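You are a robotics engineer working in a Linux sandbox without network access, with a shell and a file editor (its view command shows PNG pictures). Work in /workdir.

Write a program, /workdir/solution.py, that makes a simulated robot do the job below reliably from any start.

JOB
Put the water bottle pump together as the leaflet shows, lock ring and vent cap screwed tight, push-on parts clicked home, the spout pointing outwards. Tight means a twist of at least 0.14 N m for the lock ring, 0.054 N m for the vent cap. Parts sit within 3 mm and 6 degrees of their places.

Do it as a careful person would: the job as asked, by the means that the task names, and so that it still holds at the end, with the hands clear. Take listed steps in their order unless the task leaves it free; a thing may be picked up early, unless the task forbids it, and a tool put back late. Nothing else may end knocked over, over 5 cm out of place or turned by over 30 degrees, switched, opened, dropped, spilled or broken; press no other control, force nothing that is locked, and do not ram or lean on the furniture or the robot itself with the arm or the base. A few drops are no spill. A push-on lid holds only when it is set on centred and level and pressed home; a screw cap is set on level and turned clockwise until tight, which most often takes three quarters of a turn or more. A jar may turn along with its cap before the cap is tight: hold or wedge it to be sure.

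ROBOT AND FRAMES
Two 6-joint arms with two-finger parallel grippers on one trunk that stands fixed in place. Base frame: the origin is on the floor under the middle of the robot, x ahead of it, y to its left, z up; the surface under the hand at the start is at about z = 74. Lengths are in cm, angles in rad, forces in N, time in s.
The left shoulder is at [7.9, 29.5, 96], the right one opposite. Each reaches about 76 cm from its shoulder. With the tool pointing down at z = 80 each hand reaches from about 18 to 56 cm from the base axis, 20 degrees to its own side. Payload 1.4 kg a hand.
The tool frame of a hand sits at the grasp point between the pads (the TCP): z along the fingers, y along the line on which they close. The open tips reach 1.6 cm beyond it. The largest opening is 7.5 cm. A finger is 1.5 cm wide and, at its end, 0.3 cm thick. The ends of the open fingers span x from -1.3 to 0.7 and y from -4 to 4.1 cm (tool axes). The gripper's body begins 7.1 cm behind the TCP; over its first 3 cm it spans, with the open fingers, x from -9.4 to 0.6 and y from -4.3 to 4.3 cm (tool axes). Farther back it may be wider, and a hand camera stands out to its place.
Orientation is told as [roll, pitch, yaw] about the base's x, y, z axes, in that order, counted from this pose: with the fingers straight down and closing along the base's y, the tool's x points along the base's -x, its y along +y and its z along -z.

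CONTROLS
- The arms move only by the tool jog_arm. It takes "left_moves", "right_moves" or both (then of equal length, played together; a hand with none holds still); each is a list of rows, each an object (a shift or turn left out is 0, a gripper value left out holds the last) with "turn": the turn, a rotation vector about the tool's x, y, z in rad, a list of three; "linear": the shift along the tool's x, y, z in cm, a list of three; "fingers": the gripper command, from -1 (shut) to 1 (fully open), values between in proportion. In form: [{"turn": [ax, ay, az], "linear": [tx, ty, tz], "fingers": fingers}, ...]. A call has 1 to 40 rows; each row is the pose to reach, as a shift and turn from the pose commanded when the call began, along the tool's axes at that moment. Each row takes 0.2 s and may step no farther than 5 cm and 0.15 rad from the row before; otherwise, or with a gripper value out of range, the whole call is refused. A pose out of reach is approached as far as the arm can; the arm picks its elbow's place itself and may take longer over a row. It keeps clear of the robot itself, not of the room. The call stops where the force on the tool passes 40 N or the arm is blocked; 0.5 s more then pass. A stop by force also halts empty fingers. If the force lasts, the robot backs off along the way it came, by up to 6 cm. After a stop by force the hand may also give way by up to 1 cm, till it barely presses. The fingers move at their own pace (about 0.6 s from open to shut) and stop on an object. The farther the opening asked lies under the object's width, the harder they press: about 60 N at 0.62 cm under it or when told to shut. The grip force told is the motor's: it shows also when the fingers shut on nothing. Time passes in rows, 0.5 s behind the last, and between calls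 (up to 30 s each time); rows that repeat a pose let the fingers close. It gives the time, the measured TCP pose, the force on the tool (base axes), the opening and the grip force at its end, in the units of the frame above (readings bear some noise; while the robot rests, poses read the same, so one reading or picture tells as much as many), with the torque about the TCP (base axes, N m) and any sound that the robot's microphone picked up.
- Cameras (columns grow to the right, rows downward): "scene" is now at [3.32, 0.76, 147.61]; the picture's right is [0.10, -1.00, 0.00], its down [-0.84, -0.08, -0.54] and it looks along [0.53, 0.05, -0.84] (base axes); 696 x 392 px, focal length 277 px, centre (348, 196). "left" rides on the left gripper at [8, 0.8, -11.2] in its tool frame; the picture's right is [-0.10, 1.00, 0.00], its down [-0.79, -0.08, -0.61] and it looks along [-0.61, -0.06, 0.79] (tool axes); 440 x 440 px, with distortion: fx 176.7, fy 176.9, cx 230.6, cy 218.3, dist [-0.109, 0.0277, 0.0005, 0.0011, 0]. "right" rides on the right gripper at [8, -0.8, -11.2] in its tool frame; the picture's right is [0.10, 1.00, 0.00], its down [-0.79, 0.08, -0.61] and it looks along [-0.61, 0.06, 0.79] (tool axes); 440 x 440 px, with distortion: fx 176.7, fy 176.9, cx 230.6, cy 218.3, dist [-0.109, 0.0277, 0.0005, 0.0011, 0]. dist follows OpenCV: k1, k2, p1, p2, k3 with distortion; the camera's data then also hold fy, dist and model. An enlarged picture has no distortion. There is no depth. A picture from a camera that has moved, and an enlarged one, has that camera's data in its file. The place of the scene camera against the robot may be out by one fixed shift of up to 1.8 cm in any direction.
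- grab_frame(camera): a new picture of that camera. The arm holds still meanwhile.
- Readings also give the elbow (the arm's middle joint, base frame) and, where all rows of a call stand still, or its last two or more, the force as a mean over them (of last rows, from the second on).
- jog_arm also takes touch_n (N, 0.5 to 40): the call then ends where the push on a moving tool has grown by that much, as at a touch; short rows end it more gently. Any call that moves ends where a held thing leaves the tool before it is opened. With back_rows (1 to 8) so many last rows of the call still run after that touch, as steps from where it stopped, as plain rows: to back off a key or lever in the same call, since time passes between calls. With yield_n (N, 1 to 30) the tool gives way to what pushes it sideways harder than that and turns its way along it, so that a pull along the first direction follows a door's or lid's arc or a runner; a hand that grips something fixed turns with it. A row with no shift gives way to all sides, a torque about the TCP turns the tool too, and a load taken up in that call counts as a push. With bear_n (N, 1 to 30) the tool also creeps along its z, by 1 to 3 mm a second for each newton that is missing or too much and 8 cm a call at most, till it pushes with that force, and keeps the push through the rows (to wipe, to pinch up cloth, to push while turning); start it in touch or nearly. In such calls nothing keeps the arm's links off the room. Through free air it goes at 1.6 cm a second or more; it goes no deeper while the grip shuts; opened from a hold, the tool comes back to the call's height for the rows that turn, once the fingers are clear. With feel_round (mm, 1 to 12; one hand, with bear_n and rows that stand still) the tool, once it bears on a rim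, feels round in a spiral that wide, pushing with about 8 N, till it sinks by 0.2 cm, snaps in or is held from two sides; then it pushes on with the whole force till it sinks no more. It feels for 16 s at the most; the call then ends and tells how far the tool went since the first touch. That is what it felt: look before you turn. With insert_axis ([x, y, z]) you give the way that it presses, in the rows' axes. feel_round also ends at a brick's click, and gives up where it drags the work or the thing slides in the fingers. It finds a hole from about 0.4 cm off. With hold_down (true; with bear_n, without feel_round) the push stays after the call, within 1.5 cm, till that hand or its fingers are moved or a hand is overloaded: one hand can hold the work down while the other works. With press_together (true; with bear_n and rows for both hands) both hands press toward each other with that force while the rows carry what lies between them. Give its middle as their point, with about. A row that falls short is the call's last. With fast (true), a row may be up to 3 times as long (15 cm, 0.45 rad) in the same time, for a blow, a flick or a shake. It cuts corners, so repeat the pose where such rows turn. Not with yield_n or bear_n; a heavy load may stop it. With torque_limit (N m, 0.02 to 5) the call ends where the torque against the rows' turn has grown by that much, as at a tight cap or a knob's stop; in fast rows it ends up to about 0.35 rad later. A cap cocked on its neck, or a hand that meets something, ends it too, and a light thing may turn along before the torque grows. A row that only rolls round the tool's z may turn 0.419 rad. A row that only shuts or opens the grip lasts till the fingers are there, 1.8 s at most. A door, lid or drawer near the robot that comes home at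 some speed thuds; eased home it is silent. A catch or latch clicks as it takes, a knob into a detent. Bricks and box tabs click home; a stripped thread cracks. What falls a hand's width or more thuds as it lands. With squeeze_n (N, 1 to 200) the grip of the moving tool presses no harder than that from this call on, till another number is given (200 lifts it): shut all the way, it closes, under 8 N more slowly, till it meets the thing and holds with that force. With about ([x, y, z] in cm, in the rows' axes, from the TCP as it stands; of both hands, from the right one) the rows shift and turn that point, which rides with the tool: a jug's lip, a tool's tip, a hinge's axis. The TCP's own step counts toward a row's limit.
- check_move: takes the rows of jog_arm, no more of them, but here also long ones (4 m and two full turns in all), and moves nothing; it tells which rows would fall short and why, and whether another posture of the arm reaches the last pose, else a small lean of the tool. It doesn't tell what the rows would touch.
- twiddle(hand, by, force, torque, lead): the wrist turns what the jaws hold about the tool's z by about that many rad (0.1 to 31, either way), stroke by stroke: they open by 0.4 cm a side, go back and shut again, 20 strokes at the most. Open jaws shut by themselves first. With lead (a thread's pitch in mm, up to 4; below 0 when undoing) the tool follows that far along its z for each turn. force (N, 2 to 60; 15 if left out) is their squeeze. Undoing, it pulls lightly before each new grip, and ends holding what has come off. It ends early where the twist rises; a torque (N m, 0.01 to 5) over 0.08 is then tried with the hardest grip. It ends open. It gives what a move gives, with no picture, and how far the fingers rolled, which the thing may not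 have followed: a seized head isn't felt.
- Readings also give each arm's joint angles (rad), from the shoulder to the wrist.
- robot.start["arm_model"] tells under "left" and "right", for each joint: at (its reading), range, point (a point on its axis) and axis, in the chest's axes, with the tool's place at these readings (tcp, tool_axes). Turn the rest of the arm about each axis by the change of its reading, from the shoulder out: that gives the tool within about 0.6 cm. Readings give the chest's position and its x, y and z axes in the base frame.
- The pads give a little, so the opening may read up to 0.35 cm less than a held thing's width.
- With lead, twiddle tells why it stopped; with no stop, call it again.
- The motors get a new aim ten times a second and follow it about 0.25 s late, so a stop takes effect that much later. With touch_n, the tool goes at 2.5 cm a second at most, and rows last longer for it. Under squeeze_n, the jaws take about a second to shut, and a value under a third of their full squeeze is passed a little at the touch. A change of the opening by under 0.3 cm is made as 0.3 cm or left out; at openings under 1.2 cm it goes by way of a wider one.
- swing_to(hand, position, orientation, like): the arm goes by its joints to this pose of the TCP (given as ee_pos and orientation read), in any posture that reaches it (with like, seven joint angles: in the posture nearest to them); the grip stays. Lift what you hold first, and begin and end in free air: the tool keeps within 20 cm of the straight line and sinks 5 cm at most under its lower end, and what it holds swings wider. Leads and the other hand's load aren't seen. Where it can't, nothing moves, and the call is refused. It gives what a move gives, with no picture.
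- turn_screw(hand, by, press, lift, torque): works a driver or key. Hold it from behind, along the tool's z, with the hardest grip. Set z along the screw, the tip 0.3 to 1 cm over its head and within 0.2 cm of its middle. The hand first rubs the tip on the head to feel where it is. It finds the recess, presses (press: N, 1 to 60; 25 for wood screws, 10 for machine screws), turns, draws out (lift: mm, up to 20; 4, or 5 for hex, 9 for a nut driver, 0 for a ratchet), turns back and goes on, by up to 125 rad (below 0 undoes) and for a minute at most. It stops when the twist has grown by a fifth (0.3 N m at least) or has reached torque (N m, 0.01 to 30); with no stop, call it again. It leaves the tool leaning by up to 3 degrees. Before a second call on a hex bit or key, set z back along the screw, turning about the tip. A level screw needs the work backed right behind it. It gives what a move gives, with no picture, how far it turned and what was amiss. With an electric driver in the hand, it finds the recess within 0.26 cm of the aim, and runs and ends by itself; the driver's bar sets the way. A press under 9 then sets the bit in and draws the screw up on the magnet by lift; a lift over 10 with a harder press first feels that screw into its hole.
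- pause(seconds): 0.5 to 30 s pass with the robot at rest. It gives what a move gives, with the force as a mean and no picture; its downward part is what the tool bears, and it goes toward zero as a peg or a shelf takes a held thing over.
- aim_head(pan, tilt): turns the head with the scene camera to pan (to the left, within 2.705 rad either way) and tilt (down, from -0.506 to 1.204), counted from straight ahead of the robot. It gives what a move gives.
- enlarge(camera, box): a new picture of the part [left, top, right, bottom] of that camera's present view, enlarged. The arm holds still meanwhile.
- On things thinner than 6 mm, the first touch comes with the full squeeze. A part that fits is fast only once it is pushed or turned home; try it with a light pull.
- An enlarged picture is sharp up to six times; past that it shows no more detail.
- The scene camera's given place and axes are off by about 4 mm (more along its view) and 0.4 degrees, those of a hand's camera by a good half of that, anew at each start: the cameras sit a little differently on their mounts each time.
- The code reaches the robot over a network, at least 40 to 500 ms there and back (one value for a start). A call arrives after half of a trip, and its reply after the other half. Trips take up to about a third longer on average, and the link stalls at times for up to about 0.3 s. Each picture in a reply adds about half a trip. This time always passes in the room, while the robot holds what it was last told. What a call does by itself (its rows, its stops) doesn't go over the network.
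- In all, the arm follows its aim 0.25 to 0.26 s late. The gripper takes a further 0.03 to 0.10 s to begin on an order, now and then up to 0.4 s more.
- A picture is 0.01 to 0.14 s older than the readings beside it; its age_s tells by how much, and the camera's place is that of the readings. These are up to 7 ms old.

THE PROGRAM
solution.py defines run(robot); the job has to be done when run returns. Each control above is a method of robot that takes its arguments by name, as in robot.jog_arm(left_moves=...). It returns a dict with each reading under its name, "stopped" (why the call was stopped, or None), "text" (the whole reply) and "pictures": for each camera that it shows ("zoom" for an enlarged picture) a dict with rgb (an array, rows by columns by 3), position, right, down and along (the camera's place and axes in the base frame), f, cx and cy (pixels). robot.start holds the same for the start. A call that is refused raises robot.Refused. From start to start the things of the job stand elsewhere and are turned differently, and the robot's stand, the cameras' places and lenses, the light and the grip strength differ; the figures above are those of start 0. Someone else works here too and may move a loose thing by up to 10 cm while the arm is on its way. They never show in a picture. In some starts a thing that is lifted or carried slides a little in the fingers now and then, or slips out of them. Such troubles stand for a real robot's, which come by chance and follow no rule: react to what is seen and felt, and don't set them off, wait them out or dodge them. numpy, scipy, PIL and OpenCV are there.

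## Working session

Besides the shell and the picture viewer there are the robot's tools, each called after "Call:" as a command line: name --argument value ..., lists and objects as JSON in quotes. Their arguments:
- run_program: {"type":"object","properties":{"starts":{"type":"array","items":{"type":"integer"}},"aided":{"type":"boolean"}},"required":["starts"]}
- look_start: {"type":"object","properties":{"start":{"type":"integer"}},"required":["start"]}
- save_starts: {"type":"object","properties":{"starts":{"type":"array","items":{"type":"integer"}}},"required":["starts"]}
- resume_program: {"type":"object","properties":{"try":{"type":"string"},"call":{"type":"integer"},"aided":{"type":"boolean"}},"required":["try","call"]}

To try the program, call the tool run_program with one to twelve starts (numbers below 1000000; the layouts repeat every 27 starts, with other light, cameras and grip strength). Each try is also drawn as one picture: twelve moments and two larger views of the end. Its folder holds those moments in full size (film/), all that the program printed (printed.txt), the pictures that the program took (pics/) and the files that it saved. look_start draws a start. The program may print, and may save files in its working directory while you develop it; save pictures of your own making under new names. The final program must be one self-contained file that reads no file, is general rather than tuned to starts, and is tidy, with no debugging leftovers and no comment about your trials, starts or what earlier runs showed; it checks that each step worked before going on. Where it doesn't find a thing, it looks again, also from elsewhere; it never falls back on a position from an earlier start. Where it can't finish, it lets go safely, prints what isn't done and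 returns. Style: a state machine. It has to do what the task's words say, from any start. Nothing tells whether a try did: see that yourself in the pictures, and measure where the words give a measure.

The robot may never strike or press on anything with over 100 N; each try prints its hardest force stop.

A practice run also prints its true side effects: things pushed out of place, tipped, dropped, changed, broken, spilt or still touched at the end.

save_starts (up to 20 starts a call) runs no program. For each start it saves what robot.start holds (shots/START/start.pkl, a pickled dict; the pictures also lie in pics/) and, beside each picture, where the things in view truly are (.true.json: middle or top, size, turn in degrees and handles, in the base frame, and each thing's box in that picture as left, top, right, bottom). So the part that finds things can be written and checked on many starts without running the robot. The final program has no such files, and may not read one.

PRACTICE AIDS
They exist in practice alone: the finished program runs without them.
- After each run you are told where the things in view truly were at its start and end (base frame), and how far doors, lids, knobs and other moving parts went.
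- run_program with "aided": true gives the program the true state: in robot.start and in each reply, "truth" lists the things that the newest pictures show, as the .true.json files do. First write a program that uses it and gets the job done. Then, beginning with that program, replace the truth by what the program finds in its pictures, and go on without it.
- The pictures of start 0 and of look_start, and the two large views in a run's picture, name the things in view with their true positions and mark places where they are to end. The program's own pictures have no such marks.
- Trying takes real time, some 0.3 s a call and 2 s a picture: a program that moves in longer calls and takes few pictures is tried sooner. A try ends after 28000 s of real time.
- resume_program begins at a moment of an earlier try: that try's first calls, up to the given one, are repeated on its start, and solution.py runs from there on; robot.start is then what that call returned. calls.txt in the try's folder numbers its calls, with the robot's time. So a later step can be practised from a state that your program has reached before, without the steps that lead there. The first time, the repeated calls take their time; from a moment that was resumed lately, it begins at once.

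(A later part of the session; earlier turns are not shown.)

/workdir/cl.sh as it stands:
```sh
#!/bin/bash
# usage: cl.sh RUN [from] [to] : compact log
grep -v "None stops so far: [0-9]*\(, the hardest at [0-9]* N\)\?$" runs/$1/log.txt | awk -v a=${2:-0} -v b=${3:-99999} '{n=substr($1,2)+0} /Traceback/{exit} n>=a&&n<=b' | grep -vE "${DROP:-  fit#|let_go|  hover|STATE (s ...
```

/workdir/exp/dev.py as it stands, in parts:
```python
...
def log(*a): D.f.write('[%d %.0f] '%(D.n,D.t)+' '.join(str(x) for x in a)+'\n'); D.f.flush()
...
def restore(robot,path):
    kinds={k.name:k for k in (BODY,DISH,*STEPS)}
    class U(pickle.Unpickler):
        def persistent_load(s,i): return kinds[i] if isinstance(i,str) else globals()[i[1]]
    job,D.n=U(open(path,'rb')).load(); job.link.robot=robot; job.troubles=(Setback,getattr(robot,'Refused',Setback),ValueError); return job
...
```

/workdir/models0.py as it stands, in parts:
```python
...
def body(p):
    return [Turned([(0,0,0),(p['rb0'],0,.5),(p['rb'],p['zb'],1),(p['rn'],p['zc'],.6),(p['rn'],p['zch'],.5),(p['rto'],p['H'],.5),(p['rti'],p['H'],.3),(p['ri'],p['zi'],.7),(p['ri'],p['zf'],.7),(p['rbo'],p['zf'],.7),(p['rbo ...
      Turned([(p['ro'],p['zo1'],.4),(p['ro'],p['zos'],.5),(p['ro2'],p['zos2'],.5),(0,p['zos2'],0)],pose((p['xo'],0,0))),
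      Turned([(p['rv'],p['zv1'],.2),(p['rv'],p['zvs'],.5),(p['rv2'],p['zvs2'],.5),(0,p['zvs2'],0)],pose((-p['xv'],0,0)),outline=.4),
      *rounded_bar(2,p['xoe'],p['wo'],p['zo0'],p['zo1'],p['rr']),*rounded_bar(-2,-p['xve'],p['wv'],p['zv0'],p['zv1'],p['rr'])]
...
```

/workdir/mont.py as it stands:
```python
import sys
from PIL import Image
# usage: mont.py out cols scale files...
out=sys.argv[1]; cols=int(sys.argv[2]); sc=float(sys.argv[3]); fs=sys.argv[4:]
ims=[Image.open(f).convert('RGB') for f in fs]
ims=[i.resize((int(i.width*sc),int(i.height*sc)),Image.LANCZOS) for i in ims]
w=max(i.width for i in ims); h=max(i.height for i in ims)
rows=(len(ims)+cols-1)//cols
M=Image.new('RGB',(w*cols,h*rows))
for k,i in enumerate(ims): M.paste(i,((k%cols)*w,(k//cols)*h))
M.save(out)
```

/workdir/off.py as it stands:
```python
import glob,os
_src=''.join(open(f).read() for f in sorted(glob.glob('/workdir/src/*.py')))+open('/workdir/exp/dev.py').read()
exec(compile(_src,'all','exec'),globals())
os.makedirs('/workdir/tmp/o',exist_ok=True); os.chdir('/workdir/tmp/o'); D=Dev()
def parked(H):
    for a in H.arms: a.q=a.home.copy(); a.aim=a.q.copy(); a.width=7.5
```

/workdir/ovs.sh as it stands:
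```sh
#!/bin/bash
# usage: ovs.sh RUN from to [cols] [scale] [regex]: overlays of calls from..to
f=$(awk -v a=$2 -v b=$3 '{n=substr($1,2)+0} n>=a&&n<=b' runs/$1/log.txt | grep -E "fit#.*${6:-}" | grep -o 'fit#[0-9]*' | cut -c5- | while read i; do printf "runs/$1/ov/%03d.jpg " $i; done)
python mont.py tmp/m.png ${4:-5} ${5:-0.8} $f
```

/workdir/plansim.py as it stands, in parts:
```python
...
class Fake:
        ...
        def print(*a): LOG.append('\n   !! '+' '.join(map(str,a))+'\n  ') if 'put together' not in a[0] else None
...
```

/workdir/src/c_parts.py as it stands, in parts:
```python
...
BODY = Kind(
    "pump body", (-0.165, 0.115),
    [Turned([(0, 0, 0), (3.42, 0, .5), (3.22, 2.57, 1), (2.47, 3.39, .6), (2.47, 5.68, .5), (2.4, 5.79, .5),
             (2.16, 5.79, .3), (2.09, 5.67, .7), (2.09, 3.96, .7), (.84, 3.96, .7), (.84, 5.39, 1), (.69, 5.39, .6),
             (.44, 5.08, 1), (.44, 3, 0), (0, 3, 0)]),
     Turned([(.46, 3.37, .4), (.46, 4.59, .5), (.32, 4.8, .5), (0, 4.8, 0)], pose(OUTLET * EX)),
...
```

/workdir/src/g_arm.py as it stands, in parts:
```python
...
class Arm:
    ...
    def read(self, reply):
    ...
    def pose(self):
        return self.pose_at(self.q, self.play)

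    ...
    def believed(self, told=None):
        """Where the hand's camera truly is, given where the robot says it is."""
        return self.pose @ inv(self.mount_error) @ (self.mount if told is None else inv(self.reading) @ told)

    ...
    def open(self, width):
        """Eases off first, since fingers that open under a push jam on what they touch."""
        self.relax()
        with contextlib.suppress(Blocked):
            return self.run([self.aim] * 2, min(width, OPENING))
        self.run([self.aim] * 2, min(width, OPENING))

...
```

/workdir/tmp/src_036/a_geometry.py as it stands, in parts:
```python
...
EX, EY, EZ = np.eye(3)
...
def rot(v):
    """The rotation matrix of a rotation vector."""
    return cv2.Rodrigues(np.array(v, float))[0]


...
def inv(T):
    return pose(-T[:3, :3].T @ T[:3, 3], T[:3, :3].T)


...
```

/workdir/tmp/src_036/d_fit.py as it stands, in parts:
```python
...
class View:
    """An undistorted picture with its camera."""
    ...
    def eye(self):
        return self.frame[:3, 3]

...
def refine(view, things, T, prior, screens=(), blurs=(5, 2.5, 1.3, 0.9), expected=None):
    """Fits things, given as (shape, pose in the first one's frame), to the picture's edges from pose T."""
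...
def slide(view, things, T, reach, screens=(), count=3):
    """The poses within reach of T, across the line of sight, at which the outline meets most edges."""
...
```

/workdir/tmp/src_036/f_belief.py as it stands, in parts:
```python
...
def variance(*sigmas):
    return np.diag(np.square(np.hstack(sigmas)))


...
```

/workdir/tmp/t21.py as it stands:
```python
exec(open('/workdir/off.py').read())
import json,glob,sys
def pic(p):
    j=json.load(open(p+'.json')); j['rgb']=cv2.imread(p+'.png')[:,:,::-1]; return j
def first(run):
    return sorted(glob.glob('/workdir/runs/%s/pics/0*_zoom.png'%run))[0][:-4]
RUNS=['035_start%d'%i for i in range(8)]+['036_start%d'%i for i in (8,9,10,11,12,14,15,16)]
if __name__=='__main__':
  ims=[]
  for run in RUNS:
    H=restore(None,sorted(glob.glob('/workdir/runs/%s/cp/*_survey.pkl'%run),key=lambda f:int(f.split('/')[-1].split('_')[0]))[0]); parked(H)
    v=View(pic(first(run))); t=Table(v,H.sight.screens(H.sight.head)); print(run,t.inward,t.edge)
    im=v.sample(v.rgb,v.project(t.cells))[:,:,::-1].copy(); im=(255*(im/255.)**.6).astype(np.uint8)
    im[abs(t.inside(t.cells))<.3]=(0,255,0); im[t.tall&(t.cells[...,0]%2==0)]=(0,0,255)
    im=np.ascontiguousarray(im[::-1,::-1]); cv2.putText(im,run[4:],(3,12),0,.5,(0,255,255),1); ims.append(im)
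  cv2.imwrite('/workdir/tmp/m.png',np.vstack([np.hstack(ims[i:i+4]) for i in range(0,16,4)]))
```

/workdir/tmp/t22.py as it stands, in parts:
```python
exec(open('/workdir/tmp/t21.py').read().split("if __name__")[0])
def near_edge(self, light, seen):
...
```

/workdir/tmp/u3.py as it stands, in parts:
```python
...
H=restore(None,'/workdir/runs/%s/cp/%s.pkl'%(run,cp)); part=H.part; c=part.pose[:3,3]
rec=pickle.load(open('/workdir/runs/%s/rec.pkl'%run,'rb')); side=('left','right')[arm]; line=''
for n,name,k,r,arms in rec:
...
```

Call:
run_program --starts '[8,12,17,18,19,0,2,5]'

```text
start 8: the program ran to its end; ended at 2458 s after 1177 calls; force stops 0; side effects: none; picture: runs/037_start8/film.png
truly, at the start (base frame, cm): pump body middle [39.8, 26.7, 76.9], turned -71.0 degrees; seal ring middle [21.6, 4.2, 74.4], turned 143.0 degrees; valve ball middle [32.0, 12.8, 75.2], turned -128.0 degrees; bellows middle [49.6, 3.3, 77.6], turned 66.0 degrees; valve cage middle [24.4, 19.5, 75.3], turned -167.0 degrees; lock ring middle [50.4, -7.4, 74.9], turned -119.0 degrees; vent cap middle [30.7, 3.5, 74.8], turned 175.0 degrees; riser pipe middle [20.3, 11.7, 74.8], turned -170.0 degrees; spout middle [38.9, -5.3, 74.8], turned 108.0 degrees; press top middle [26.4, -7.4, 75.0], turned 171.0 degrees; frosted lens middle [37.0, -42.0, 74.8], turned -90.0 degrees; new lamp disc middle [27.0, -45.0, 74.9], turned -90.0 degrees; reflector middle [45.0, -48.0, 75.2], turned -90.0 degrees; spot lamp base middle [34.0, -60.0, 76.9], turned -90.0 degrees; small dish middle [32.0, 12.8, 74.5], turned -128.0 degrees; pump carton middle [70.0, 38.0, 81.5], turned -76.0 degrees
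truly, at the end (base frame, cm): pump body middle [42.4, 12.6, 76.9], turned 59.0 degrees; seal ring middle [42.2, 12.4, 78.4], turned 169.0 degrees; valve ball middle [42.3, 12.4, 79.8], turned 28.0 degrees; bellows middle [42.3, 12.4, 82.4], turned -158.0 degrees; valve cage middle [42.3, 12.4, 80.1], turned 27.0 degrees; lock ring middle [42.3, 12.4, 79.3], turned 23.0 degrees; vent cap middle [39.8, 8.3, 78.0], turned 115.0 degrees; riser pipe middle [44.9, 16.7, 80.4], turned 116.0 degrees; spout middle [46.3, 19.2, 83.6], turned 60.0 degrees; press top middle [42.3, 12.4, 86.0], turned -143.0 degrees; new lamp disc middle [27.0, -45.0, 74.9], turned -90.0 degrees; frosted lens middle [37.0, -42.0, 74.8], turned -90.0 degrees; reflector middle [45.0, -48.0, 75.2], turned -90.0 degrees; spot lamp base middle [34.0, -60.0, 76.9], turned -90.0 degrees; small dish middle [32.0, 12.8, 74.5], turned -128.0 degrees; burnt lamp disc middle [23.0, -70.0, 74.9], turned -90.0 degrees
The pump is put together.

start 12: the program ran to its end; ended at 2075 s after 1155 calls; force stops 0; side effects: none; picture: runs/037_start12/film.png
truly, at the start (base frame, cm): pump body middle [37.3, -14.7, 76.9], turned -75.0 degrees; seal ring middle [57.2, 0.2, 74.4], turned -11.0 degrees; valve ball middle [50.7, 13.4, 75.2], turned -86.0 degrees; bellows middle [49.7, -10.5, 77.6], turned -171.0 degrees; valve cage middle [58.7, 12.8, 75.3], turned 100.0 degrees; lock ring middle [46.2, 24.3, 74.9], turned -33.0 degrees; vent cap middle [50.1, 2.5, 74.8], turned -27.0 degrees; riser pipe middle [54.0, -31.9, 74.8], turned -108.0 degrees; spout middle [64.9, -7.4, 74.8], turned -121.0 degrees; press top middle [58.6, -17.0, 75.0], turned 104.0 degrees; small dish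 middle [50.7, 13.4, 74.5], turned -86.0 degrees
truly, at the end (base frame, cm): pump body middle [39.8, 6.5, 76.9], turned 41.0 degrees; seal ring middle [39.7, 6.4, 78.4], turned 122.0 degrees; valve ball middle [39.7, 6.4, 79.8], turned 27.0 degrees; bellows middle [39.6, 6.4, 82.4], turned 39.0 degrees; valve cage middle [39.7, 6.4, 80.1], turned -143.0 degrees; lock ring middle [39.7, 6.4, 79.3], turned 90.0 degrees; vent cap middle [36.0, 3.3, 78.0], turned -62.0 degrees; riser pipe middle [43.4, 9.7, 80.4], turned 177.0 degrees; spout middle [45.6, 11.6, 83.6], turned 41.0 degrees; press top middle [39.6, 6.4, 86.0], turned 139.0 degrees; new lamp disc middle [42.0, -55.0, 74.9], turned -90.0 degrees; frosted lens middle [52.0, -52.0, 74.8], turned -90.0 degrees; small dish middle [50.7, 13.4, 74.5], turned -86.0 degrees
fetch: the bellows is not where it was
fetch: out of the left arm's reach
fetch: out of the left arm's reach
fetch: out of the left arm's reach
fetch: the spout is not where it was
The pump is put together.

start 17: the program ran to its end; ended at 1614 s after 909 calls; force stops 0; side effects: pump spout is still touched; picture: runs/037_start17/film.png
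truly, at the start (base frame, cm): pump body middle [46.7, 30.0, 76.9], turned -71.0 degrees; seal ring middle [30.5, 31.9, 74.4], turned -178.0 degrees; valve ball middle [35.8, 15.9, 75.2], turned -98.0 degrees; bellows middle [47.5, 14.1, 77.6], turned 60.0 degrees; valve cage middle [61.3, -6.7, 75.3], turned 156.0 degrees; lock ring middle [55.7, 5.2, 74.9], turned -135.0 degrees; vent cap middle [47.6, 0.2, 74.8], turned 27.0 degrees; riser pipe middle [37.7, 3.1, 74.8], turned 95.0 degrees; spout middle [32.6, -14.2, 74.8], turned 154.0 degrees; press top middle [55.0, -24.3, 75.0], turned -102.0 degrees; small dish middle [35.8, 15.9, 74.5], turned -98.0 degrees; new lamp disc middle [37.0, -45.0, 74.9], turned -90.0 degrees; frosted lens middle [47.0, -42.0, 74.8], turned -90.0 degrees; spot lamp base middle [44.0, -60.0, 76.9], turned -90.0 degrees; reflector middle [55.0, -48.0, 75.2], turned -90.0 degrees; burnt lamp disc middle [33.0, -70.0, 74.9], turned -90.0 degrees
truly, at the end (base frame, cm): pump body middle [39.6, -6.3, 76.9], turned -45.0 degrees; seal ring middle [39.4, -6.2, 78.4], turned -166.0 degrees; valve ball middle [39.4, -6.2, 79.8], turned -7.0 degrees; bellows middle [39.4, -6.2, 82.4], turned -138.0 degrees; valve cage middle [39.4, -6.2, 80.1], turned -116.0 degrees; lock ring middle [39.4, -6.2, 79.3], turned 49.0 degrees; vent cap middle [36.1, -2.8, 78.0], turned -105.0 degrees; riser pipe middle [43.0, -9.8, 80.4], turned 150.0 degrees; spout middle [44.9, -11.6, 88.5], turned -43.0 degrees; press top middle [55.0, -24.3, 75.0], turned -102.0 degrees; small dish middle [35.8, 15.9, 74.5], turned -98.0 degrees; leaflet middle [76.8, -1.0, 87.3], turned -88.0 degrees; frosted lens middle [47.0, -42.0, 74.8], turned -90.0 degrees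; reflector middle [55.0, -48.0, 75.2], turned -90.0 degrees
fit: the left arm fell short by 2.8 cm and 0.052 rad
recover: the left arm fell short by 1.3 cm and 0.035 rad
recover: the left arm fell short by 1.4 cm and 0.035 rad
recover: the left arm fell short by 1.3 cm and 0.035 rad
EXC py", line 2405, in work
    state = state() if self.visits <= PATIENCE else self.give_up()
            ~~~~~^^
  File "solution.py", line 2669, in g
    if D.troubles.count(D.troubles[-1])>TROUBLES: raise TooLong()
                                                  ^^^^^^^^^^^^^^^
<run_path>.TooLong

start 18: the program ran to its end; ended at 1832 s after 994 calls; force stops 0; side effects: none; picture: runs/037_start18/film.png
truly, at the start (base frame, cm): pump body middle [55.0, 5.6, 76.9], turned -102.0 degrees; seal ring middle [47.5, 26.6, 74.4], turned -36.0 degrees; valve ball middle [39.7, 12.7, 75.2], turned -91.0 degrees; bellows middle [51.1, -13.2, 77.6], turned 50.0 degrees; valve cage middle [65.1, 2.9, 75.3], turned -27.0 degrees; lock ring middle [60.1, -10.3, 74.9], turned 98.0 degrees; vent cap middle [35.4, -12.6, 74.8], turned -80.0 degrees; riser pipe middle [50.6, -5.8, 74.8], turned -112.0 degrees; spout middle [38.0, -19.0, 74.8], turned -6.0 degrees; press top middle [43.0, -3.9, 75.0], turned 97.0 degrees; small dish middle [39.7, 12.7, 74.5], turned -91.0 degrees; new lamp disc middle [42.0, -45.0, 74.9], turned -90.0 degrees; frosted lens middle [52.0, -42.0, 74.8], turned -90.0 degrees
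truly, at the end (base frame, cm): pump body middle [38.4, 4.4, 76.9], turned 46.0 degrees; seal ring middle [38.2, 4.3, 78.4], turned 81.0 degrees; valve ball middle [38.3, 4.3, 79.8], turned 65.0 degrees; bellows middle [38.3, 4.3, 82.4], turned -132.0 degrees; valve cage middle [38.3, 4.3, 80.1], turned 108.0 degrees; lock ring middle [38.3, 4.3, 79.3], turned -164.0 degrees; vent cap middle [35.0, 0.8, 78.0], turned 71.0 degrees; riser pipe middle [41.8, 7.9, 80.4], turned 176.0 degrees; spout middle [43.8, 9.9, 83.6], turned 46.0 degrees; press top middle [38.3, 4.3, 86.0], turned 111.0 degrees; new lamp disc middle [42.0, -45.0, 74.9], turned -90.0 degrees; frosted lens middle [52.0, -42.0, 74.8], turned -90.0 degrees; spot lamp base middle [49.0, -60.0, 76.9], turned -90.0 degrees; small dish middle [39.7, 12.7, 74.5], turned -91.0 degrees; reflector middle [60.0, -48.0, 75.2], turned -90.0 degrees; burnt lamp disc middle [38.0, -70.0, 74.9], turned -90.0 degrees
The pump is put together.

start 19: the program ran to its end; ended at 2781 s after 1628 calls; force stops 0; side effects: pump body is still touched; pump vent is still touched; picture: runs/037_start19/film.png
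truly, at the start (base frame, cm): pump body middle [51.6, 0.3, 76.9], turned -79.0 degrees; seal ring middle [30.8, 0.9, 74.4], turned -43.0 degrees; valve ball middle [41.6, 18.0, 75.2], turned -88.0 degrees; bellows middle [38.4, 28.3, 77.6], turned 145.0 degrees; valve cage middle [41.6, 6.1, 75.3], turned 180.0 degrees; lock ring middle [52.3, 39.6, 74.9], turned -78.0 degrees; vent cap middle [42.0, -20.9, 74.8], turned 8.0 degrees; riser pipe middle [42.2, -5.6, 74.8], turned -147.0 degrees; spout middle [57.9, -16.0, 74.8], turned 142.0 degrees; press top middle [54.1, 15.3, 75.0], turned 57.0 degrees; small dish middle [41.6, 18.0, 74.5], turned -88.0 degrees; new lamp disc middle [37.0, -45.0, 74.9], turned -90.0 degrees; frosted lens middle [47.0, -42.0, 74.8], turned -90.0 degrees
truly, at the end (base frame, cm): pump body middle [34.9, -16.0, 76.9], turned -81.0 degrees; seal ring middle [34.8, -15.9, 78.4], turned -10.0 degrees; valve ball middle [34.9, -15.9, 79.8], turned -172.0 degrees; bellows middle [34.8, -15.9, 82.4], turned 162.0 degrees; valve cage middle [34.9, -15.9, 80.1], turned -112.0 degrees; lock ring middle [34.9, -15.9, 79.3], turned -47.0 degrees; vent cap middle [35.1, -19.9, 81.4], turned -36.0 degrees; riser pipe middle [42.2, -5.6, 74.8], turned -147.0 degrees; spout middle [57.9, -16.0, 74.8], turned 142.0 degrees; press top middle [54.1, 15.3, 75.0], turned 57.0 degrees; frosted lens middle [47.0, -42.0, 74.8], turned -90.0 degrees; new lamp disc middle [37.0, -45.0, 74.9], turned -90.0 degrees; small dish middle [40.9, 17.9, 74.5], turned -88.0 degrees; reflector middle [55.0, -48.0, 75.2], turned -90.0 degrees; spot lamp base middle [44.0, -60.0, 76.9], turned -90.0 degrees; leaflet middle [75.8, 3.8, 87.3], turned -85.0 degrees
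fit: the vent cap doesn't go onto its peg
fit: the vent cap doesn't go onto its peg
fit: the vent cap doesn't go onto its peg
fit: the vent cap doesn't go onto its peg
EXC py", line 2405, in work
    state = state() if self.visits <= PATIENCE else self.give_up()
            ~~~~~^^
  File "solution.py", line 2669, in g
    if D.troubles.count(D.troubles[-1])>TROUBLES: raise TooLong()
                                                  ^^^^^^^^^^^^^^^
<run_path>.TooLong

start 0: the program ran to its end; ended at 1731 s after 1012 calls; force stops 0; side effects: none; picture: runs/037_start0/film.png
truly, at the start (base frame, cm): pump body middle [49.0, 1.4, 76.9], turned -98.0 degrees; seal ring middle [57.8, -2.6, 74.4], turned -31.0 degrees; valve ball middle [46.4, 17.2, 75.2], turned -120.0 degrees; bellows middle [34.6, 19.7, 77.6], turned 105.0 degrees; valve cage middle [47.1, 29.6, 75.3], turned 165.0 degrees; lock ring middle [50.5, -13.4, 74.9], turned 114.0 degrees; vent cap middle [42.8, -12.9, 74.8], turned 132.0 degrees; riser pipe middle [41.4, -2.6, 74.8], turned 158.0 degrees; spout middle [34.4, 1.0, 74.8], turned 129.0 degrees; press top middle [51.0, -25.9, 75.0], turned -49.0 degrees; new lamp disc middle [37.0, -50.0, 74.9], turned -90.0 degrees; small dish middle [46.4, 17.2, 74.5], turned -120.0 degrees; frosted lens middle [47.0, -47.0, 74.8], turned -90.0 degrees; spot lamp base middle [44.0, -65.0, 76.9], turned -90.0 degrees; reflector middle [55.0, -53.0, 75.2], turned -90.0 degrees; burnt lamp disc middle [33.0, -75.0, 74.9], turned -90.0 degrees
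truly, at the end (base frame, cm): pump body middle [39.2, -16.3, 76.9], turned -71.0 degrees; valve ball middle [39.2, -16.1, 79.8], turned -155.0 degrees; bellows middle [39.2, -16.1, 82.4], turned -43.0 degrees; valve cage middle [39.2, -16.1, 80.1], turned 51.0 degrees; lock ring middle [39.2, -16.1, 79.3], turned -85.0 degrees; vent cap middle [37.6, -11.6, 78.0], turned -116.0 degrees; riser pipe middle [40.7, -20.9, 80.4], turned 172.0 degrees; spout middle [41.6, -23.6, 83.6], turned -72.0 degrees; press top middle [39.2, -16.1, 86.0], turned -17.0 degrees; new lamp disc middle [37.0, -50.0, 74.9], turned -90.0 degrees; frosted lens middle [47.0, -47.0, 74.8], turned -90.0 degrees; small dish middle [46.4, 17.2, 74.5], turned -120.0 degrees; reflector middle [55.0, -53.0, 75.2], turned -90.0 degrees; spot lamp base middle [44.0, -65.0, 76.9], turned -90.0 degrees
The pump is put together.

start 2: the program ran to its end; ended at 1900 s after 978 calls; force stops 0; side effects: none; picture: runs/037_start2/film.png
truly, at the start (base frame, cm): pump body middle [59.3, -0.4, 76.9], turned 102.0 degrees; seal ring middle [55.3, 11.7, 74.4], turned -98.0 degrees; valve ball middle [54.3, 23.1, 75.2], turned -122.0 degrees; bellows middle [46.8, 14.8, 77.6], turned 107.0 degrees; valve cage middle [51.2, 32.0, 75.3], turned -119.0 degrees; lock ring middle [63.9, 14.5, 74.9], turned 25.0 degrees; vent cap middle [49.9, -2.4, 74.8], turned -100.0 degrees; riser pipe middle [58.4, -19.9, 74.8], turned -77.0 degrees; spout middle [36.7, 16.2, 74.8], turned -124.0 degrees; press top middle [40.3, -17.3, 75.0], turned 116.0 degrees; new lamp disc middle [42.0, -45.0, 74.9], turned -90.0 degrees; small dish middle [54.3, 23.1, 74.5], turned -122.0 degrees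; frosted lens middle [52.0, -42.0, 74.8], turned -90.0 degrees; spot lamp base middle [49.0, -60.0, 76.9], turned -90.0 degrees; burnt lamp disc middle [38.0, -70.0, 74.9], turned -90.0 degrees; reflector middle [60.0, -48.0, 75.2], turned -90.0 degrees
truly, at the end (base frame, cm): pump body middle [39.5, -5.7, 76.9], turned -42.0 degrees; valve ball middle [39.4, -5.6, 79.8], turned 18.0 degrees; bellows middle [39.4, -5.6, 82.4], turned -79.0 degrees; valve cage middle [39.4, -5.6, 80.1], turned 154.0 degrees; lock ring middle [39.4, -5.6, 79.3], turned -144.0 degrees; vent cap middle [35.8, -2.4, 78.0], turned -63.0 degrees; riser pipe middle [43.1, -8.9, 80.4], turned -162.0 degrees; spout middle [45.2, -10.8, 83.6], turned -42.0 degrees; press top middle [39.4, -5.6, 86.0], turned -176.0 degrees; new lamp disc middle [42.0, -45.0, 74.9], turned -90.0 degrees; frosted lens middle [52.0, -42.0, 74.8], turned -90.0 degrees; spot lamp base middle [49.0, -60.0, 76.9], turned -90.0 degrees; small dish middle [54.3, 23.1, 74.5], turned -122.0 degrees; reflector middle [60.0, -48.0, 75.2], turned -90.0 degrees; burnt lamp disc middle [38.0, -70.0, 74.9], turned -90.0 degrees
The pump is put together.

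start 5: the program ran to its end; ended at 1985 s after 1100 calls; force stops 0; side effects: none; picture: runs/037_start5/film.png
truly, at the start (base frame, cm): pump body middle [42.0, -12.4, 76.9], turned 174.0 degrees; seal ring middle [52.2, 26.1, 74.4], turned -65.0 degrees; bellows middle [48.0, 18.1, 77.6], turned 103.0 degrees; valve cage middle [33.7, 12.6, 75.3], turned 100.0 degrees; lock ring middle [68.5, 31.0, 74.9], turned -38.0 degrees; vent cap middle [55.8, 16.8, 74.8], turned 77.0 degrees; riser pipe middle [46.7, 0.1, 74.8], turned -112.0 degrees; spout middle [39.6, 5.5, 74.8], turned 74.0 degrees; press top middle [53.4, -11.1, 75.0], turned -1.0 degrees; small dish middle [57.1, 7.7, 74.5], turned -114.0 degrees; new lamp disc middle [42.0, -45.0, 74.9], turned -90.0 degrees; frosted lens middle [52.0, -42.0, 74.8], turned -90.0 degrees
truly, at the end (base frame, cm): pump body middle [41.0, -9.8, 76.9], turned -42.0 degrees; bellows middle [40.9, -9.6, 82.4], turned -91.0 degrees; valve cage middle [40.9, -9.7, 80.1], turned -77.0 degrees; lock ring middle [40.9, -9.7, 79.3], turned 45.0 degrees; vent cap middle [37.3, -6.4, 78.0], turned -158.0 degrees; riser pipe middle [44.6, -13.0, 80.4], turned -179.0 degrees; spout middle [46.7, -15.0, 83.6], turned -43.0 degrees; press top middle [40.9, -9.6, 86.0], turned -93.0 degrees; new lamp disc middle [42.0, -45.0, 74.9], turned -90.0 degrees; frosted lens middle [52.0, -42.0, 74.8], turned -90.0 degrees; spot lamp base middle [49.0, -60.0, 76.9], turned -90.0 degrees; reflector middle [60.0, -48.0, 75.2], turned -90.0 degrees; burnt lamp disc middle [38.0, -70.0, 74.9], turned -90.0 degrees
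check: the seal ring is not where it was
survey: the seal ring is nowhere to be seen
fetch: the seal ring is not where it was
The pump is put together.
```

```bash
cd /workdir; DROP="fit#|let_go" W=250 ./cl.sh 037_start17 860 999 | head -40; echo; ./cl.sh 037_start19 480 1700 | grep -E "lowered|rubbed|TROUBLE|STATE fit|hold" | head -60 | awk '{printf "%s\n",$0}' | cut -c1-90; echo; for s in 8 12 17 18 0 2 5; do echo $s $(./cl.sh 037_start$s | grep -E "lowered to (0.65|0.45|0.25|0.40)|rubbed" | awk '/rubbed/{printf "R%s ",$6;next}{printf "| %s/%s ", $4,$8}'); done
```

```text
862 take spout left 0.00
866 hover l 1 calls; miss [-0.1  -0.12  0.02] [-0.3 -0.8 -0.1] up 33 lag [  8 -25   5  -7 -10   5]
870 hover l 3 calls; miss [-0.03 -0.15 -0.  ] [ 0.2  0.6 -0. ] up 22 lag [10 22 -1 -7 10  6]
871 descend [-0.    0.12 -0.04 -0.19 -0.53 -0.09] F [-1.  1.  2.  2. 13. -4.]
876 put_down left 
880 hover l 1 calls; miss [ 0.16 -0.18 -0.14] [-0.4 -0.8 -0.3] up 26 lag [ 11  21   7 -10 -10  -6]
881 descend [-0.29  0.24  0.05  0.55  0.99  0.26] F [ 0.  0.  5.  2. -1.  6.]
884 STATE survey spout
889 STATE fetch spout
889 station spout -> right
889 take spout right 0.00
895 hover r 3 calls; miss [ 0.17 -0.15  0.  ] [ 0.4 -0.1 -0.3] up 30 lag [ 0 18 -2 -5 11 -7]
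897 hover r 1 calls; miss [ 0.05 -0.09  0.01] [ 0.4 -0.1 -0.2] up 31 lag [ 1 19 -3 -5 11 -7]
898 descend [-0.01  0.12  0.13 -0.23 -0.07  0.23] F [-1. -2.  3.  0. 12. -4.]
900 STATE fit spout
901 hold left spout
905 REPLY jog_arm None left hand out of reach, approached as far as the arm can: row 1 (row 1: the arm would meet the other arm; short by 2.8 cm and 0.052 rad)
905 TROUBLE Setback('the left arm fell short by 2.8 cm and 0.052 rad') run < set_joints < hover < hover_ < reach < hold < set_on < fit
905 STATE recover spout
906 REPLY jog_arm None left hand out of reach, approached as far as the arm can: row 1 (row 1: the arm would meet the other arm; short by 1.3 cm and 0.035 rad)
906 TROUBLE Setback('the left arm fell short by 1.3 cm and 0.035 rad') run < follow < slide_to < lift < withdraw < recover
906 STATE recover spout
907 REPLY jog_arm None left hand out of reach, approached as far as the arm can: row 1 (row 1: the arm would meet the other arm; short by 1.4 cm and 0.035 rad)
907 TROUBLE Setback('the left arm fell short by 1.4 cm and 0.035 rad') run < follow < slide_to < lift < withdraw < recover
907 STATE recover spout
908 REPLY jog_arm None left hand out of reach, approached as far as the arm can: row 1 (row 1: the arm would meet the other arm; short by 1.3 cm and 0.035 rad)
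908 TROUBLE Setback('the left arm fell short by 1.3 cm and 0.035 rad') run < follow < slide_to < lift < withdraw < recover
908 STATE recover spout
909 REPLY jog_arm None left hand out of reach, approached as far as the arm can: row 1 (row 1: the arm would meet the other arm; short by 1.3 cm and 0.035 rad)
909 TROUBLE Setback('the left arm fell short by 1.3 cm and 0.035 rad') run < follow < slide_to < lift < withdraw < recover

594 STATE fit vent cap
595 hold left vent cap
639 lowered to 0.40: beside 0.29 above 1.45 tilt 0.004 F [-3. -1. 11.]
641 rubbed: beside 0.22 above 1.57 tilt 0.001
665 lowered to 0.40: beside 0.40 above 1.47 tilt 0.004 F [-5. -2. 11.]
667 rubbed: beside 0.43 above 1.58 tilt 0.007
691 lowered to 0.40: beside 0.40 above 1.49 tilt 0.014 F [-3. -1. 10.]
693 rubbed: beside 0.32 above 1.59 tilt 0.016
735 lowered to 0.40: beside 0.51 above 1.47 tilt 0.018 F [-2. -1.  9.]
737 rubbed: beside 0.42 above 1.57 tilt 0.019
738 TROUBLE Setback("the vent cap doesn't go onto its peg") engage < set_on < fit
777 STATE fit vent cap
778 hold left vent cap
819 lowered to 0.40: beside 0.41 above 1.47 tilt 0.010 F [-1. -2. 10.]
821 rubbed: beside 0.32 above 1.58 tilt 0.008
859 lowered to 0.40: beside 0.45 above 1.49 tilt 0.009 F [-2. -1. 11.]
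861 rubbed: beside 0.34 above 1.64 tilt 0.010
888 lowered to 0.40: beside 0.39 above 1.48 tilt 0.010 F [-6. -1. 12.]
890 rubbed: beside 0.29 above 1.59 tilt 0.014
920 lowered to 0.40: beside 0.33 above 1.46 tilt 0.017 F [-3. -1. 12.]
922 rubbed: beside 0.27 above 1.61 tilt 0.021
923 TROUBLE Setback("the vent cap doesn't go onto its peg") engage < set_on < fit
966 STATE fit vent cap
967 hold left vent cap
1000 lowered to 0.40: beside 0.35 above 1.43 tilt 0.013 F [-1. -2. 12.]
1002 rubbed: beside 0.33 above 1.56 tilt 0.016
1031 lowered to 0.40: beside 0.34 above 1.49 tilt 0.009 F [-2. -2. 10.]
1033 rubbed: beside 0.35 above 1.62 tilt 0.011
1067 lowered to 0.40: beside 0.38 above 1.48 tilt 0.011 F [-4. -1. 10.]
1069 rubbed: beside 0.36 above 1.59 tilt 0.009
1098 lowered to 0.40: beside 0.36 above 1.47 tilt 0.007 F [-2. -1. 10.]
1100 rubbed: beside 0.32 above 1.57 tilt 0.005
1101 TROUBLE Setback("the vent cap doesn't go onto its peg") engage < set_on < fit
1141 STATE fit vent cap
1142 hold left vent cap
1208 lowered to 0.40: beside 0.39 above 1.42 tilt 0.026 F [-4. -2. 13.]
1210 rubbed: beside 0.67 above 1.51 tilt 0.031
1268 lowered to 0.40: beside 0.38 above 1.40 tilt 0.020 F [-3. -3. 13.]
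1270 rubbed: beside 0.53 above 1.50 tilt 0.024
1333 lowered to 0.40: beside 0.49 above 1.46 tilt 0.017 F [-1. -1. 11.]
1335 rubbed: beside 0.63 above 1.57 tilt 0.021
1393 lowered to 0.40: beside 0.40 above 1.44 tilt 0.032 F [-3. -2. 12.]
1395 rubbed: beside 0.55 above 1.60 tilt 0.036
1396 TROUBLE Setback("the vent cap doesn't go onto its peg") engage < set_on < fit
1439 STATE fit vent cap
1440 hold left vent cap
1495 lowered to 0.40: beside 0.33 above 1.41 tilt 0.021 F [-2. -3. 13.]
1497 rubbed: beside 0.50 above 1.57 tilt 0.028
1535 lowered to 0.40: beside 0.30 above 1.45 tilt 0.023 F [-0. -3. 11.]
1537 rubbed: beside 0.53 above 1.61 tilt 0.029
1573 lowered to 0.40: beside 0.48 above 1.47 tilt 0.022 F [-1. -2. 12.]
1575 rubbed: beside 0.63 above 1.68 tilt 0.029
1625 lowered to 0.40: beside 0.29 above 1.42 tilt 0.025 F [ 2. -2. 12.]
1627 rubbed: beside 0.57 above 1.58 tilt 0.037
1628 TROUBLE Setback("the vent cap doesn't go onto its peg") engage < set_on < fit

8 | 0.40:/0.64 | 0.65:/0.77 | 0.45:/0.48 | 0.25:/0.53
12 | 0.40:/0.45 | 0.65:/1.56 R1.54 | 0.65:/0.70 | 0.45:/0.47 | 0.25:/0.28
17 | 0.40:/0.85 R0.21 | 0.65:/0.68
18 | 0.40:/0.33 | 0.65:/0.90 | 0.45:/0.60 | 0.25:/0.22
0 | 0.40:/0.34 | 0.65:/0.73 | 0.45:/0.54 | 0.25:/0.47
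2 | 0.40:/0.42 | 0.65:/1.04 R0.28 | 0.45:/0.67 | 0.25:/0.66 R0.10
5 | 0.40:/0.42 | 0.65:/0.71 | 0.45:/0.82 R0.39 | 0.25:/0.23
```

```bash
cd /workdir; DROP="let_go" W=200 ./cl.sh 037_start19 590 642; ./ovs.sh 037_start19 595 645 6 0.9
```

```text
590 hover r 1 calls; miss [ 0.01  0.03 -0.01] [0.2 0.  0.1] up 39 lag [  7  31   1  -5 -11   8]
591 fit#203 r vent cap 0.88 159 [-0.07 -0.02  0.13] [ 0.   0.3 -0.6]
591 hover r 0 calls; miss [-0.02  0.02  0.01] [ 0.2  0.1 -0.1] up 38 lag [  7  31   1  -5 -11   8]
592 descend [ 0.08  0.01  0.06 -0.06 -0.12  0.09] F [-1. -0.  3. -3.  0.  3.]
594 STATE fit vent cap
595 hold left vent cap
597 fit#204 l pump body 0.70 551 [ 0.05 -0.2   0.06] [-0.5  0.1 -1.1]
599 hover l 1 calls; miss [ 0.13  0.11 -0.  ] [0.3 0.8 0.1] up 38 lag [  2  27  -5 -14  11   7]
600 fit#205 l pump body 0.54 370 [-0.16 -0.12 -0.04] [-0.2  0.2 -1.1]
600 hover l 0 calls; miss [0.04 0.09 0.02] [ 0.3  0.9 -0.4] up 39 lag [  2  27  -5 -14  11   7]
601 descend [-0.02 -0.2   0.14 -0.4  -1.05  0.37] F [-2.  4.  4.  9. 18. -5.]
604 engage right 
604 land right 
605 fit#206 r pump body 0.70 386 [-0.5  -0.18  0.11] [ 0.6 -0.9 -1. ]
606 fit#207 r vent cap 0.87 97 [ 0.09 -0.05  0.07] [-0. -0.  0.]
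613 hover r 6 calls; miss [ 0.01 -0.05 -0.  ] [-0.1 -0.2 -1.1] up 26 lag [ 4 19  4 -7 11  5]
614 fit#208 r pump body 0.72 365 [-0.09  0.13  0.08] [ 0.6 -0.5  0.6]
615 fit#209 r vent cap 0.89 97 [-0.06  0.05  0.05] [ 0.5  0.5 -0. ]
616 fit#210 s pump body 0.74 395 [-0.06 -0.08  0.  ] [-0.1 -0.7  4.9]
617 fit#211 s vent cap 0.91 29 [-0.03 -0.12 -0.23] [-1.4 -0.8 -0. ]
621 hover r 4 calls; miss [-0.02  0.06  0.01] [-0.  -0.1  0.3] up 25 lag [ 6 14  3 -8  9  6]
622 fit#212 r pump body 0.70 369 [0.01 0.08 0.1 ] [ 0.6 -0.3 -4.2]
623 fit#213 r vent cap 0.88 97 [-0.06  0.09  0.26] [1.4 1.1 0.1]
626 hover r 3 calls; miss [-0.09 -0.02  0.06] [0.1 0.4 0.7] up 24 lag [ 4 21 -5 -3 11  0]
627 fit#214 r pump body 0.69 367 [0.05 0.07 0.04] [ 0.5 -0.3 -2.3]
628 fit#215 r vent cap 0.87 96 [ 0.03 -0.03  0.04] [-0.8 -0.5 -0. ]
630 hover r 2 calls; miss [ 0.07  0.05 -0.04] [ 0.6  0.1 -0.2] up 36 lag [ 3 30 -5 -8 10  2]
631 fit#216 r pump body 0.70 390 [-0.02  0.04  0.02] [ 0.4 -0.2 -1.2]
632 fit#217 r vent cap 0.89 97 [-0.    0.04  0.05] [0.3 0.3 0. ]
632 hover r 0 calls; miss [ 0.04  0.04 -0.03] [ 0.5  0.  -0.6] up 37 lag [ 3 30 -5 -8 10  2]
635 descend [ 0.26  0.03  0.43 -0.38 -0.3   0.42] F [ -4.  -2.  12. -27.  -4.   7.]
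639 lowered to 0.40: beside 0.29 above 1.45 tilt 0.004 F [-3. -1. 11.]
641 rubbed: beside 0.22 above 1.57 tilt 0.001
642 land right 
```

View /workdir/tmp/m.png

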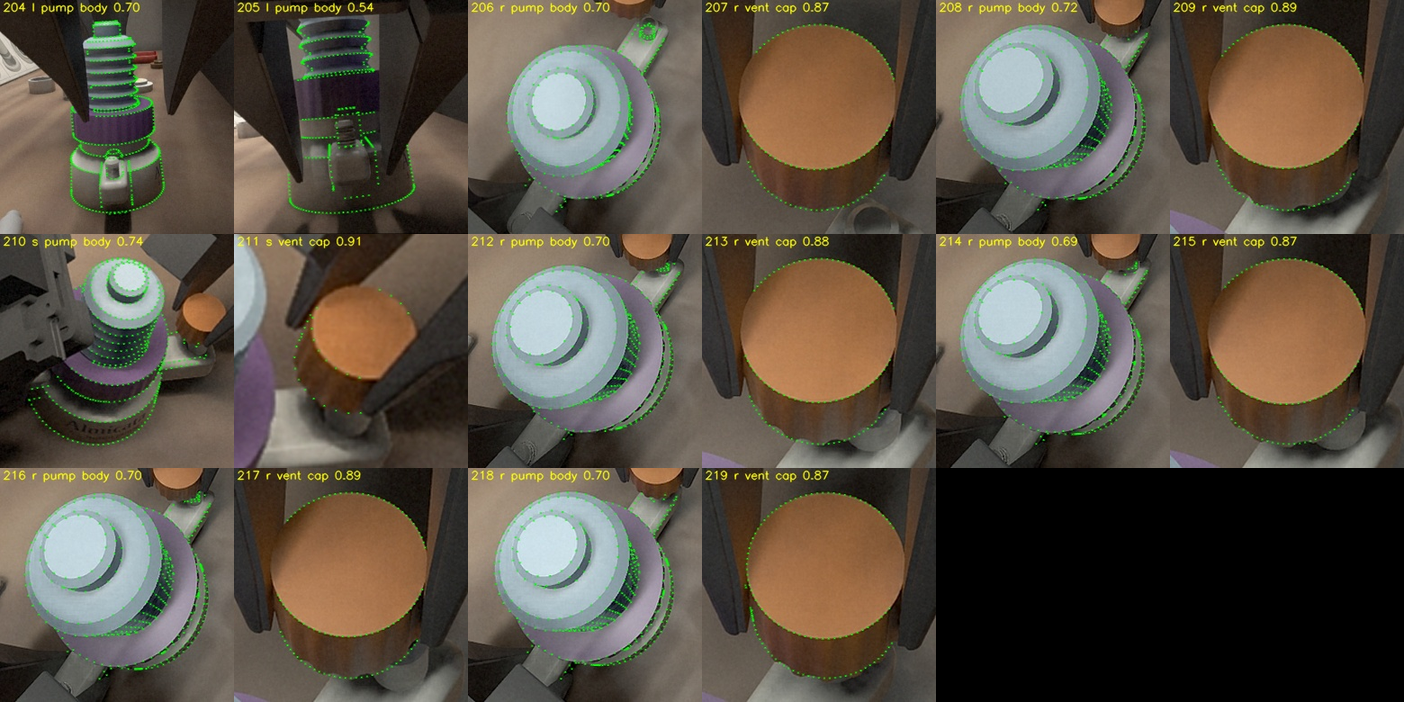

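```bash
cd /workdir; cat src/f_belief.py | sed -n 50,145p; grep -E "pump body" runs/037_start19/log.txt | head -30 | cut -c1-120
```

```text
    def update(self, H, info, pull):
        """Takes in a measurement, given by its information matrix and that times its residual."""
        PH = self.cov @ H.T
        gain = PH @ np.linalg.inv(np.eye(6) + info @ H @ PH)
        step = gain @ pull
        self.cov -= gain @ info @ PH.T
        self.cov = (self.cov + self.cov.T) / 2
        for owner, slot in self.slots.items():
            owner.correct(step[slot])


class Part:
    """A part and its pose: on the table, or in the frame of the hand or the body that carries it."""

    def __init__(self, kind, belief):
        self.kind, self.belief = kind, belief
        self.local, self.parent, self.fitted = None, None, []

    @property
    def pose(self):
        return self.local if self.parent is None else self.parent.pose @ self.local

    @property
    def known(self):
        return self.local is not None and getattr(self.parent, "known", True)

    @property
    def loose(self):
        """Whether it stands about, on the table or on the pump, neither carried nor counted as fitted."""
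        on_part = isinstance(self.parent, Part) and self.parent.loose and self not in self.parent.fitted
        return self.local is not None and (self.parent is None or on_part)

    @property
    def middle(self):
        return apply(self.pose, self.kind.middle)

    @property
    def upright(self):
        return self.pose[2, 2] > 0.97

    def put(self, T, parent, cov):
        self.attach(T if parent is None else inv(parent.pose) @ T, parent, cov)

    def attach(self, local, parent, cov):
        self.forget()
        self.parent, self.local = parent, local
        self.belief.start(self, cov)

    def forget(self):
        if isinstance(self.parent, Part) and self in self.parent.fitted:
            self.parent.fitted.remove(self)
        self.parent = self.local = None

    def rest(self, T, within=0.3):
        """Stands or lies on the table at about T."""
        exact = 0.003 if abs(T[2, 2]) > 0.97 else 0.02
        self.put(T, None, variance(within, within, 3 * exact + 0.02, exact, exact, min(within / 5, 0.3)))

    def loosen(self, cov):
        self.belief.fade(self, np.ones(6), cov)

    def correct(self, step):
        if self.local is not None:
            if self.kind is BALL:       # only its middle matters
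                step = np.r_[step[:3] + cross(step[3:], self.local[:3, :3] @ BALL.middle), 0, 0, 0]
            self.local = nudged(self.local, step)

    def terms(self, point):
        block = lever(self.pose[:3, 3], point)
        if self.parent is None:
            return [(self, block)]
        return [(self, block @ twice(self.parent.pose[:3, :3])), *self.parent.terms(point)]

    def members(self):
        """Its kind and the kinds of the parts fitted to it, with their poses in its frame."""
        return [(self.kind, np.eye(4))] + [(part.kind, part.local) for part in self.fitted]

    def bears(self, kind):
        return any(part.kind is kind for part in self.fitted)

    def shapes(self):
        return [(kind.shape, at) for kind, at in self.members()]

    def skin(self):
        return np.vstack([apply(at, kind.skin) for kind, at in self.members()])

    def columns(self):
        """Upright columns (x, y, radius, top) that cover it."""
        T = self.pose
        if not self.upright:
            p = apply(T, self.skin())
            return np.c_[p[:, :2], np.full(len(p), 0.2), p[:, 2]]
        tops = np.vstack([np.c_[apply(T @ at, np.c_[k.bulk[:, 0], 0 * k.bulk[:, 0], k.bulk[:, 2]]), k.bulk[:, 3]]
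                          for k, at in self.members()])
        return tops[:, [0, 1, 3, 2]]
[12 7]   fit#9 s pump body 0.70 528 [ 0.01 -0.01 -0.03] [-0.4  0.  -0.1]
[12 7]  search pump body   -> True
[19 20]   fit#14 l pump body 0.72 188 [-0.09 -0.29  0.08] [-0.4 -0.6 -6.7]
[23 28]   fit#18 l pump body 0.71 456 [ 0.17 -0.13  0.13] [-0.4 -0.3  3.3]
[25 31]   fit#20 l pump body 0.64 194 [-0.06 -0.05  0.02] [-0.3 -0.1 -0.3]
[30 39]   fit#22 r pump body 0.68 172 [ 0.29 -0.26 -0.16] [ 1.3  0.1 -1. ]
[36 53]   fit#28 r pump body 0.68 496 [-0.19  0.26  0.02] [ 0.3 -0.3  2. ]
[47 60]   fit#39 s pump body 0.70 526 [ 0.03 -0.02 -0.08] [-0.3  0.1 -0.4]
[48 60]  move pump body 
[48 60]  take pump body right 0.40
[50 73]   fit#41 r pump body 0.60 599 [-0.   -0.13  0.12] [-0.1  0.   0.9]
[53 77]   fit#42 r pump body 0.61 692 [-0.2   0.04  0.04] [-0.2  0.2  0.7]
[60 91]   fit#43 r pump body 0.54 633 [0.42 0.32 0.11] [ 0.6 -1.1  0.7]
[77 106]   fit#52 s pump body 0.68 585 [-0.16 -0.4  -0.11] [-0.3 -0.2 -1.4]
[91 136]   fit#56 r pump body 0.55 650 [-0.22  0.14  0.07] [ 0.1  0.1 -0.2]
[96 144]   fit#58 r pump body 0.53 564 [-0.1  -0.07  0.07] [-0.1  0.2  0.2]
[98 144]   fit#60 s pump body 0.57 416 [ 0.13 -0.05 -0.13] [-0.1 -0.5  0.1]
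[108 165]   fit#62 r pump body 0.57 544 [-0.04  0.01  0.07] [-0.1  0.2  0.5]
[114 176]   fit#64 r pump body 0.55 582 [-0.04 -0.08  0.06] [-0.   0.1 -0.1]
[120 182]   fit#66 r pump body 0.54 704 [-0.06  0.03  0.06] [0.  0.2 0.2]
[123 184]   fit#68 r pump body 0.56 678 [-0.02 -0.02  0.02] [ 0.   0.2 -0.2]
[126 189]   fit#70 r pump body 0.61 550 [0.04 0.03 0.  ] [-0.1  0.  -1.5]
[129 193]   fit#71 r pump body 0.63 634 [0.15 0.11 0.04] [ 0.1 -0.2 -2.3]
[134 203]   fit#72 r pump body 0.66 759 [-0.08  0.02  0.01] [ 0.   0.  -1.8]
[137 205]   fit#74 r pump body 0.66 775 [-0.02 -0.    0.03] [ 0.1  0.1 -0.6]
[146 209]   fit#83 s pump body 0.66 658 [ 0.03 -0.02 -0.14] [-0.1  0.2  0.8]
[160 238]   fit#87 r pump body 0.67 730 [ 0.12 -0.06  0.07] [-0.3 -0.1  3.4]
[167 250]   fit#89 r pump body 0.55 596 [ 0.64  0.38 -0.02] [ 0.1 -0.2 -0.7]
[169 250]   fit#91 s pump body 0.61 343 [ 0.33  0.11 -0.08] [-0.3 -0.   3.8]
[178 268]   fit#93 r pump body 0.58 607 [ 0.22  0.02 -0.03] [ 0.1 -0.2 -1.1]
```

```bash
cd /workdir; cat > tmp/t25.py <<'E'
exec(open('/workdir/tmp/t21.py').read().split("if __name__")[0])
import re
RUNS=['036_start%d'%i for i in (8,9,10,11,14,15,16)]+['037_start%d'%i for i in (0,2,5,12,17,18,19)]
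FLIP=pose(R=rot(np.pi*EZ))
for run in RUNS[int(sys.argv[1])::2]:
    H=restore(None,sorted(glob.glob('/workdir/runs/%s/cp/*_survey.pkl'%run),key=lambda f:int(f.split('/')[-1].split('_')[0]))[0])
    rec={r[0]:r for r in pickle.load(open('/workdir/runs/%s/rec.pkl'%run,'rb'))}
    out=[]
    for l in open('/workdir/runs/%s/log.txt'%run):
        if 'put_down' in l and out and 'body' in last: break
        if ' take ' in l: last=l
        m=re.match(r'\[(\d+) \d+\]   fit#\d+ (.) pump body (\S+)',l)
        if not m: continue
        n=int(m[1]); last=globals().get('last','')
        if len(out)>9: break
        try: v=View(pic('/workdir/runs/%s/pics/%03d_zoom'%(run,n)))
        except Exception: continue
        screens=[]
        if m[2]=='s': v.frame=H.sight.head.believed(v.told)
        else:
            r=rec[max(k for k in rec if k<=n)]; a=H.arms['lr'.index(m[2])]; a.read(r[3]); a.aim=r[4]['lr'.index(m[2])][0]; v.frame=a.believed(v.told); screens=a.screens(True)
        T=H.body.pose; th=[(BODY.shape,np.eye(4))]; prior=np.linalg.inv(variance(1,1,.3,.02,.02,.1))
        f=max((refine(v,th,S,prior,screens,expected=T) for S in [T]+slide(v,th,T,1.5,screens)),key=lambda f:f.score)
        if f.score<.45: continue
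        g=refine(v,th,f.T@FLIP,prior,screens,(2.5,1.3,.9)); f=refine(v,th,f.T,prior,screens,(2.5,1.3,.9))
        out.append('%s%+.0f/%.0f'%(m[2],100*(f.score-g.score),100*f.score))
    print(run,*out,flush=True); last=''
E
export OMP_NUM_THREADS=1; python tmp/t25.py 0 > tmp/a.txt & python tmp/t25.py 1 > tmp/b.txt; wait; cat tmp/a.txt tmp/b.txt
```

```text
036_start8
036_start10 r+9/66 l+9/67 s+21/87 r+7/57 r+7/64
036_start14 s+3/84
036_start16 s+14/74 r+13/59 s+13/58 r+8/72 s+4/67
037_start2 r-1/61
037_start12 s+0/85 r+9/69 r+16/70 r+11/75 r+13/62 r+27/77 r+62/95 r+2/75 s+2/64 s+2/68
037_start18 s+18/81 l+34/85
036_start9 s+14/75 r+8/61 s+7/66 r+3/56 r+9/66 r+7/70 r+6/72 s+7/66 r+3/49
036_start11 r-0/65 r+14/69 s+13/73 s+6/57 r+9/72 r+7/52 r+8/65 r+1/69 r+7/79 r-1/46
036_start15 s+3/83 l+10/83
037_start0 r+22/74 l+11/58 l+17/67
037_start5 s+9/78 r+12/70 r+9/53 s+2/54 s+14/49 r+18/69 r+11/67
037_start17 s+14/82 l+12/62 s+14/82 l+9/61 s+3/71 s+13/63 l+15/67 l+12/68
037_start19 s-6/78 r-17/69
```

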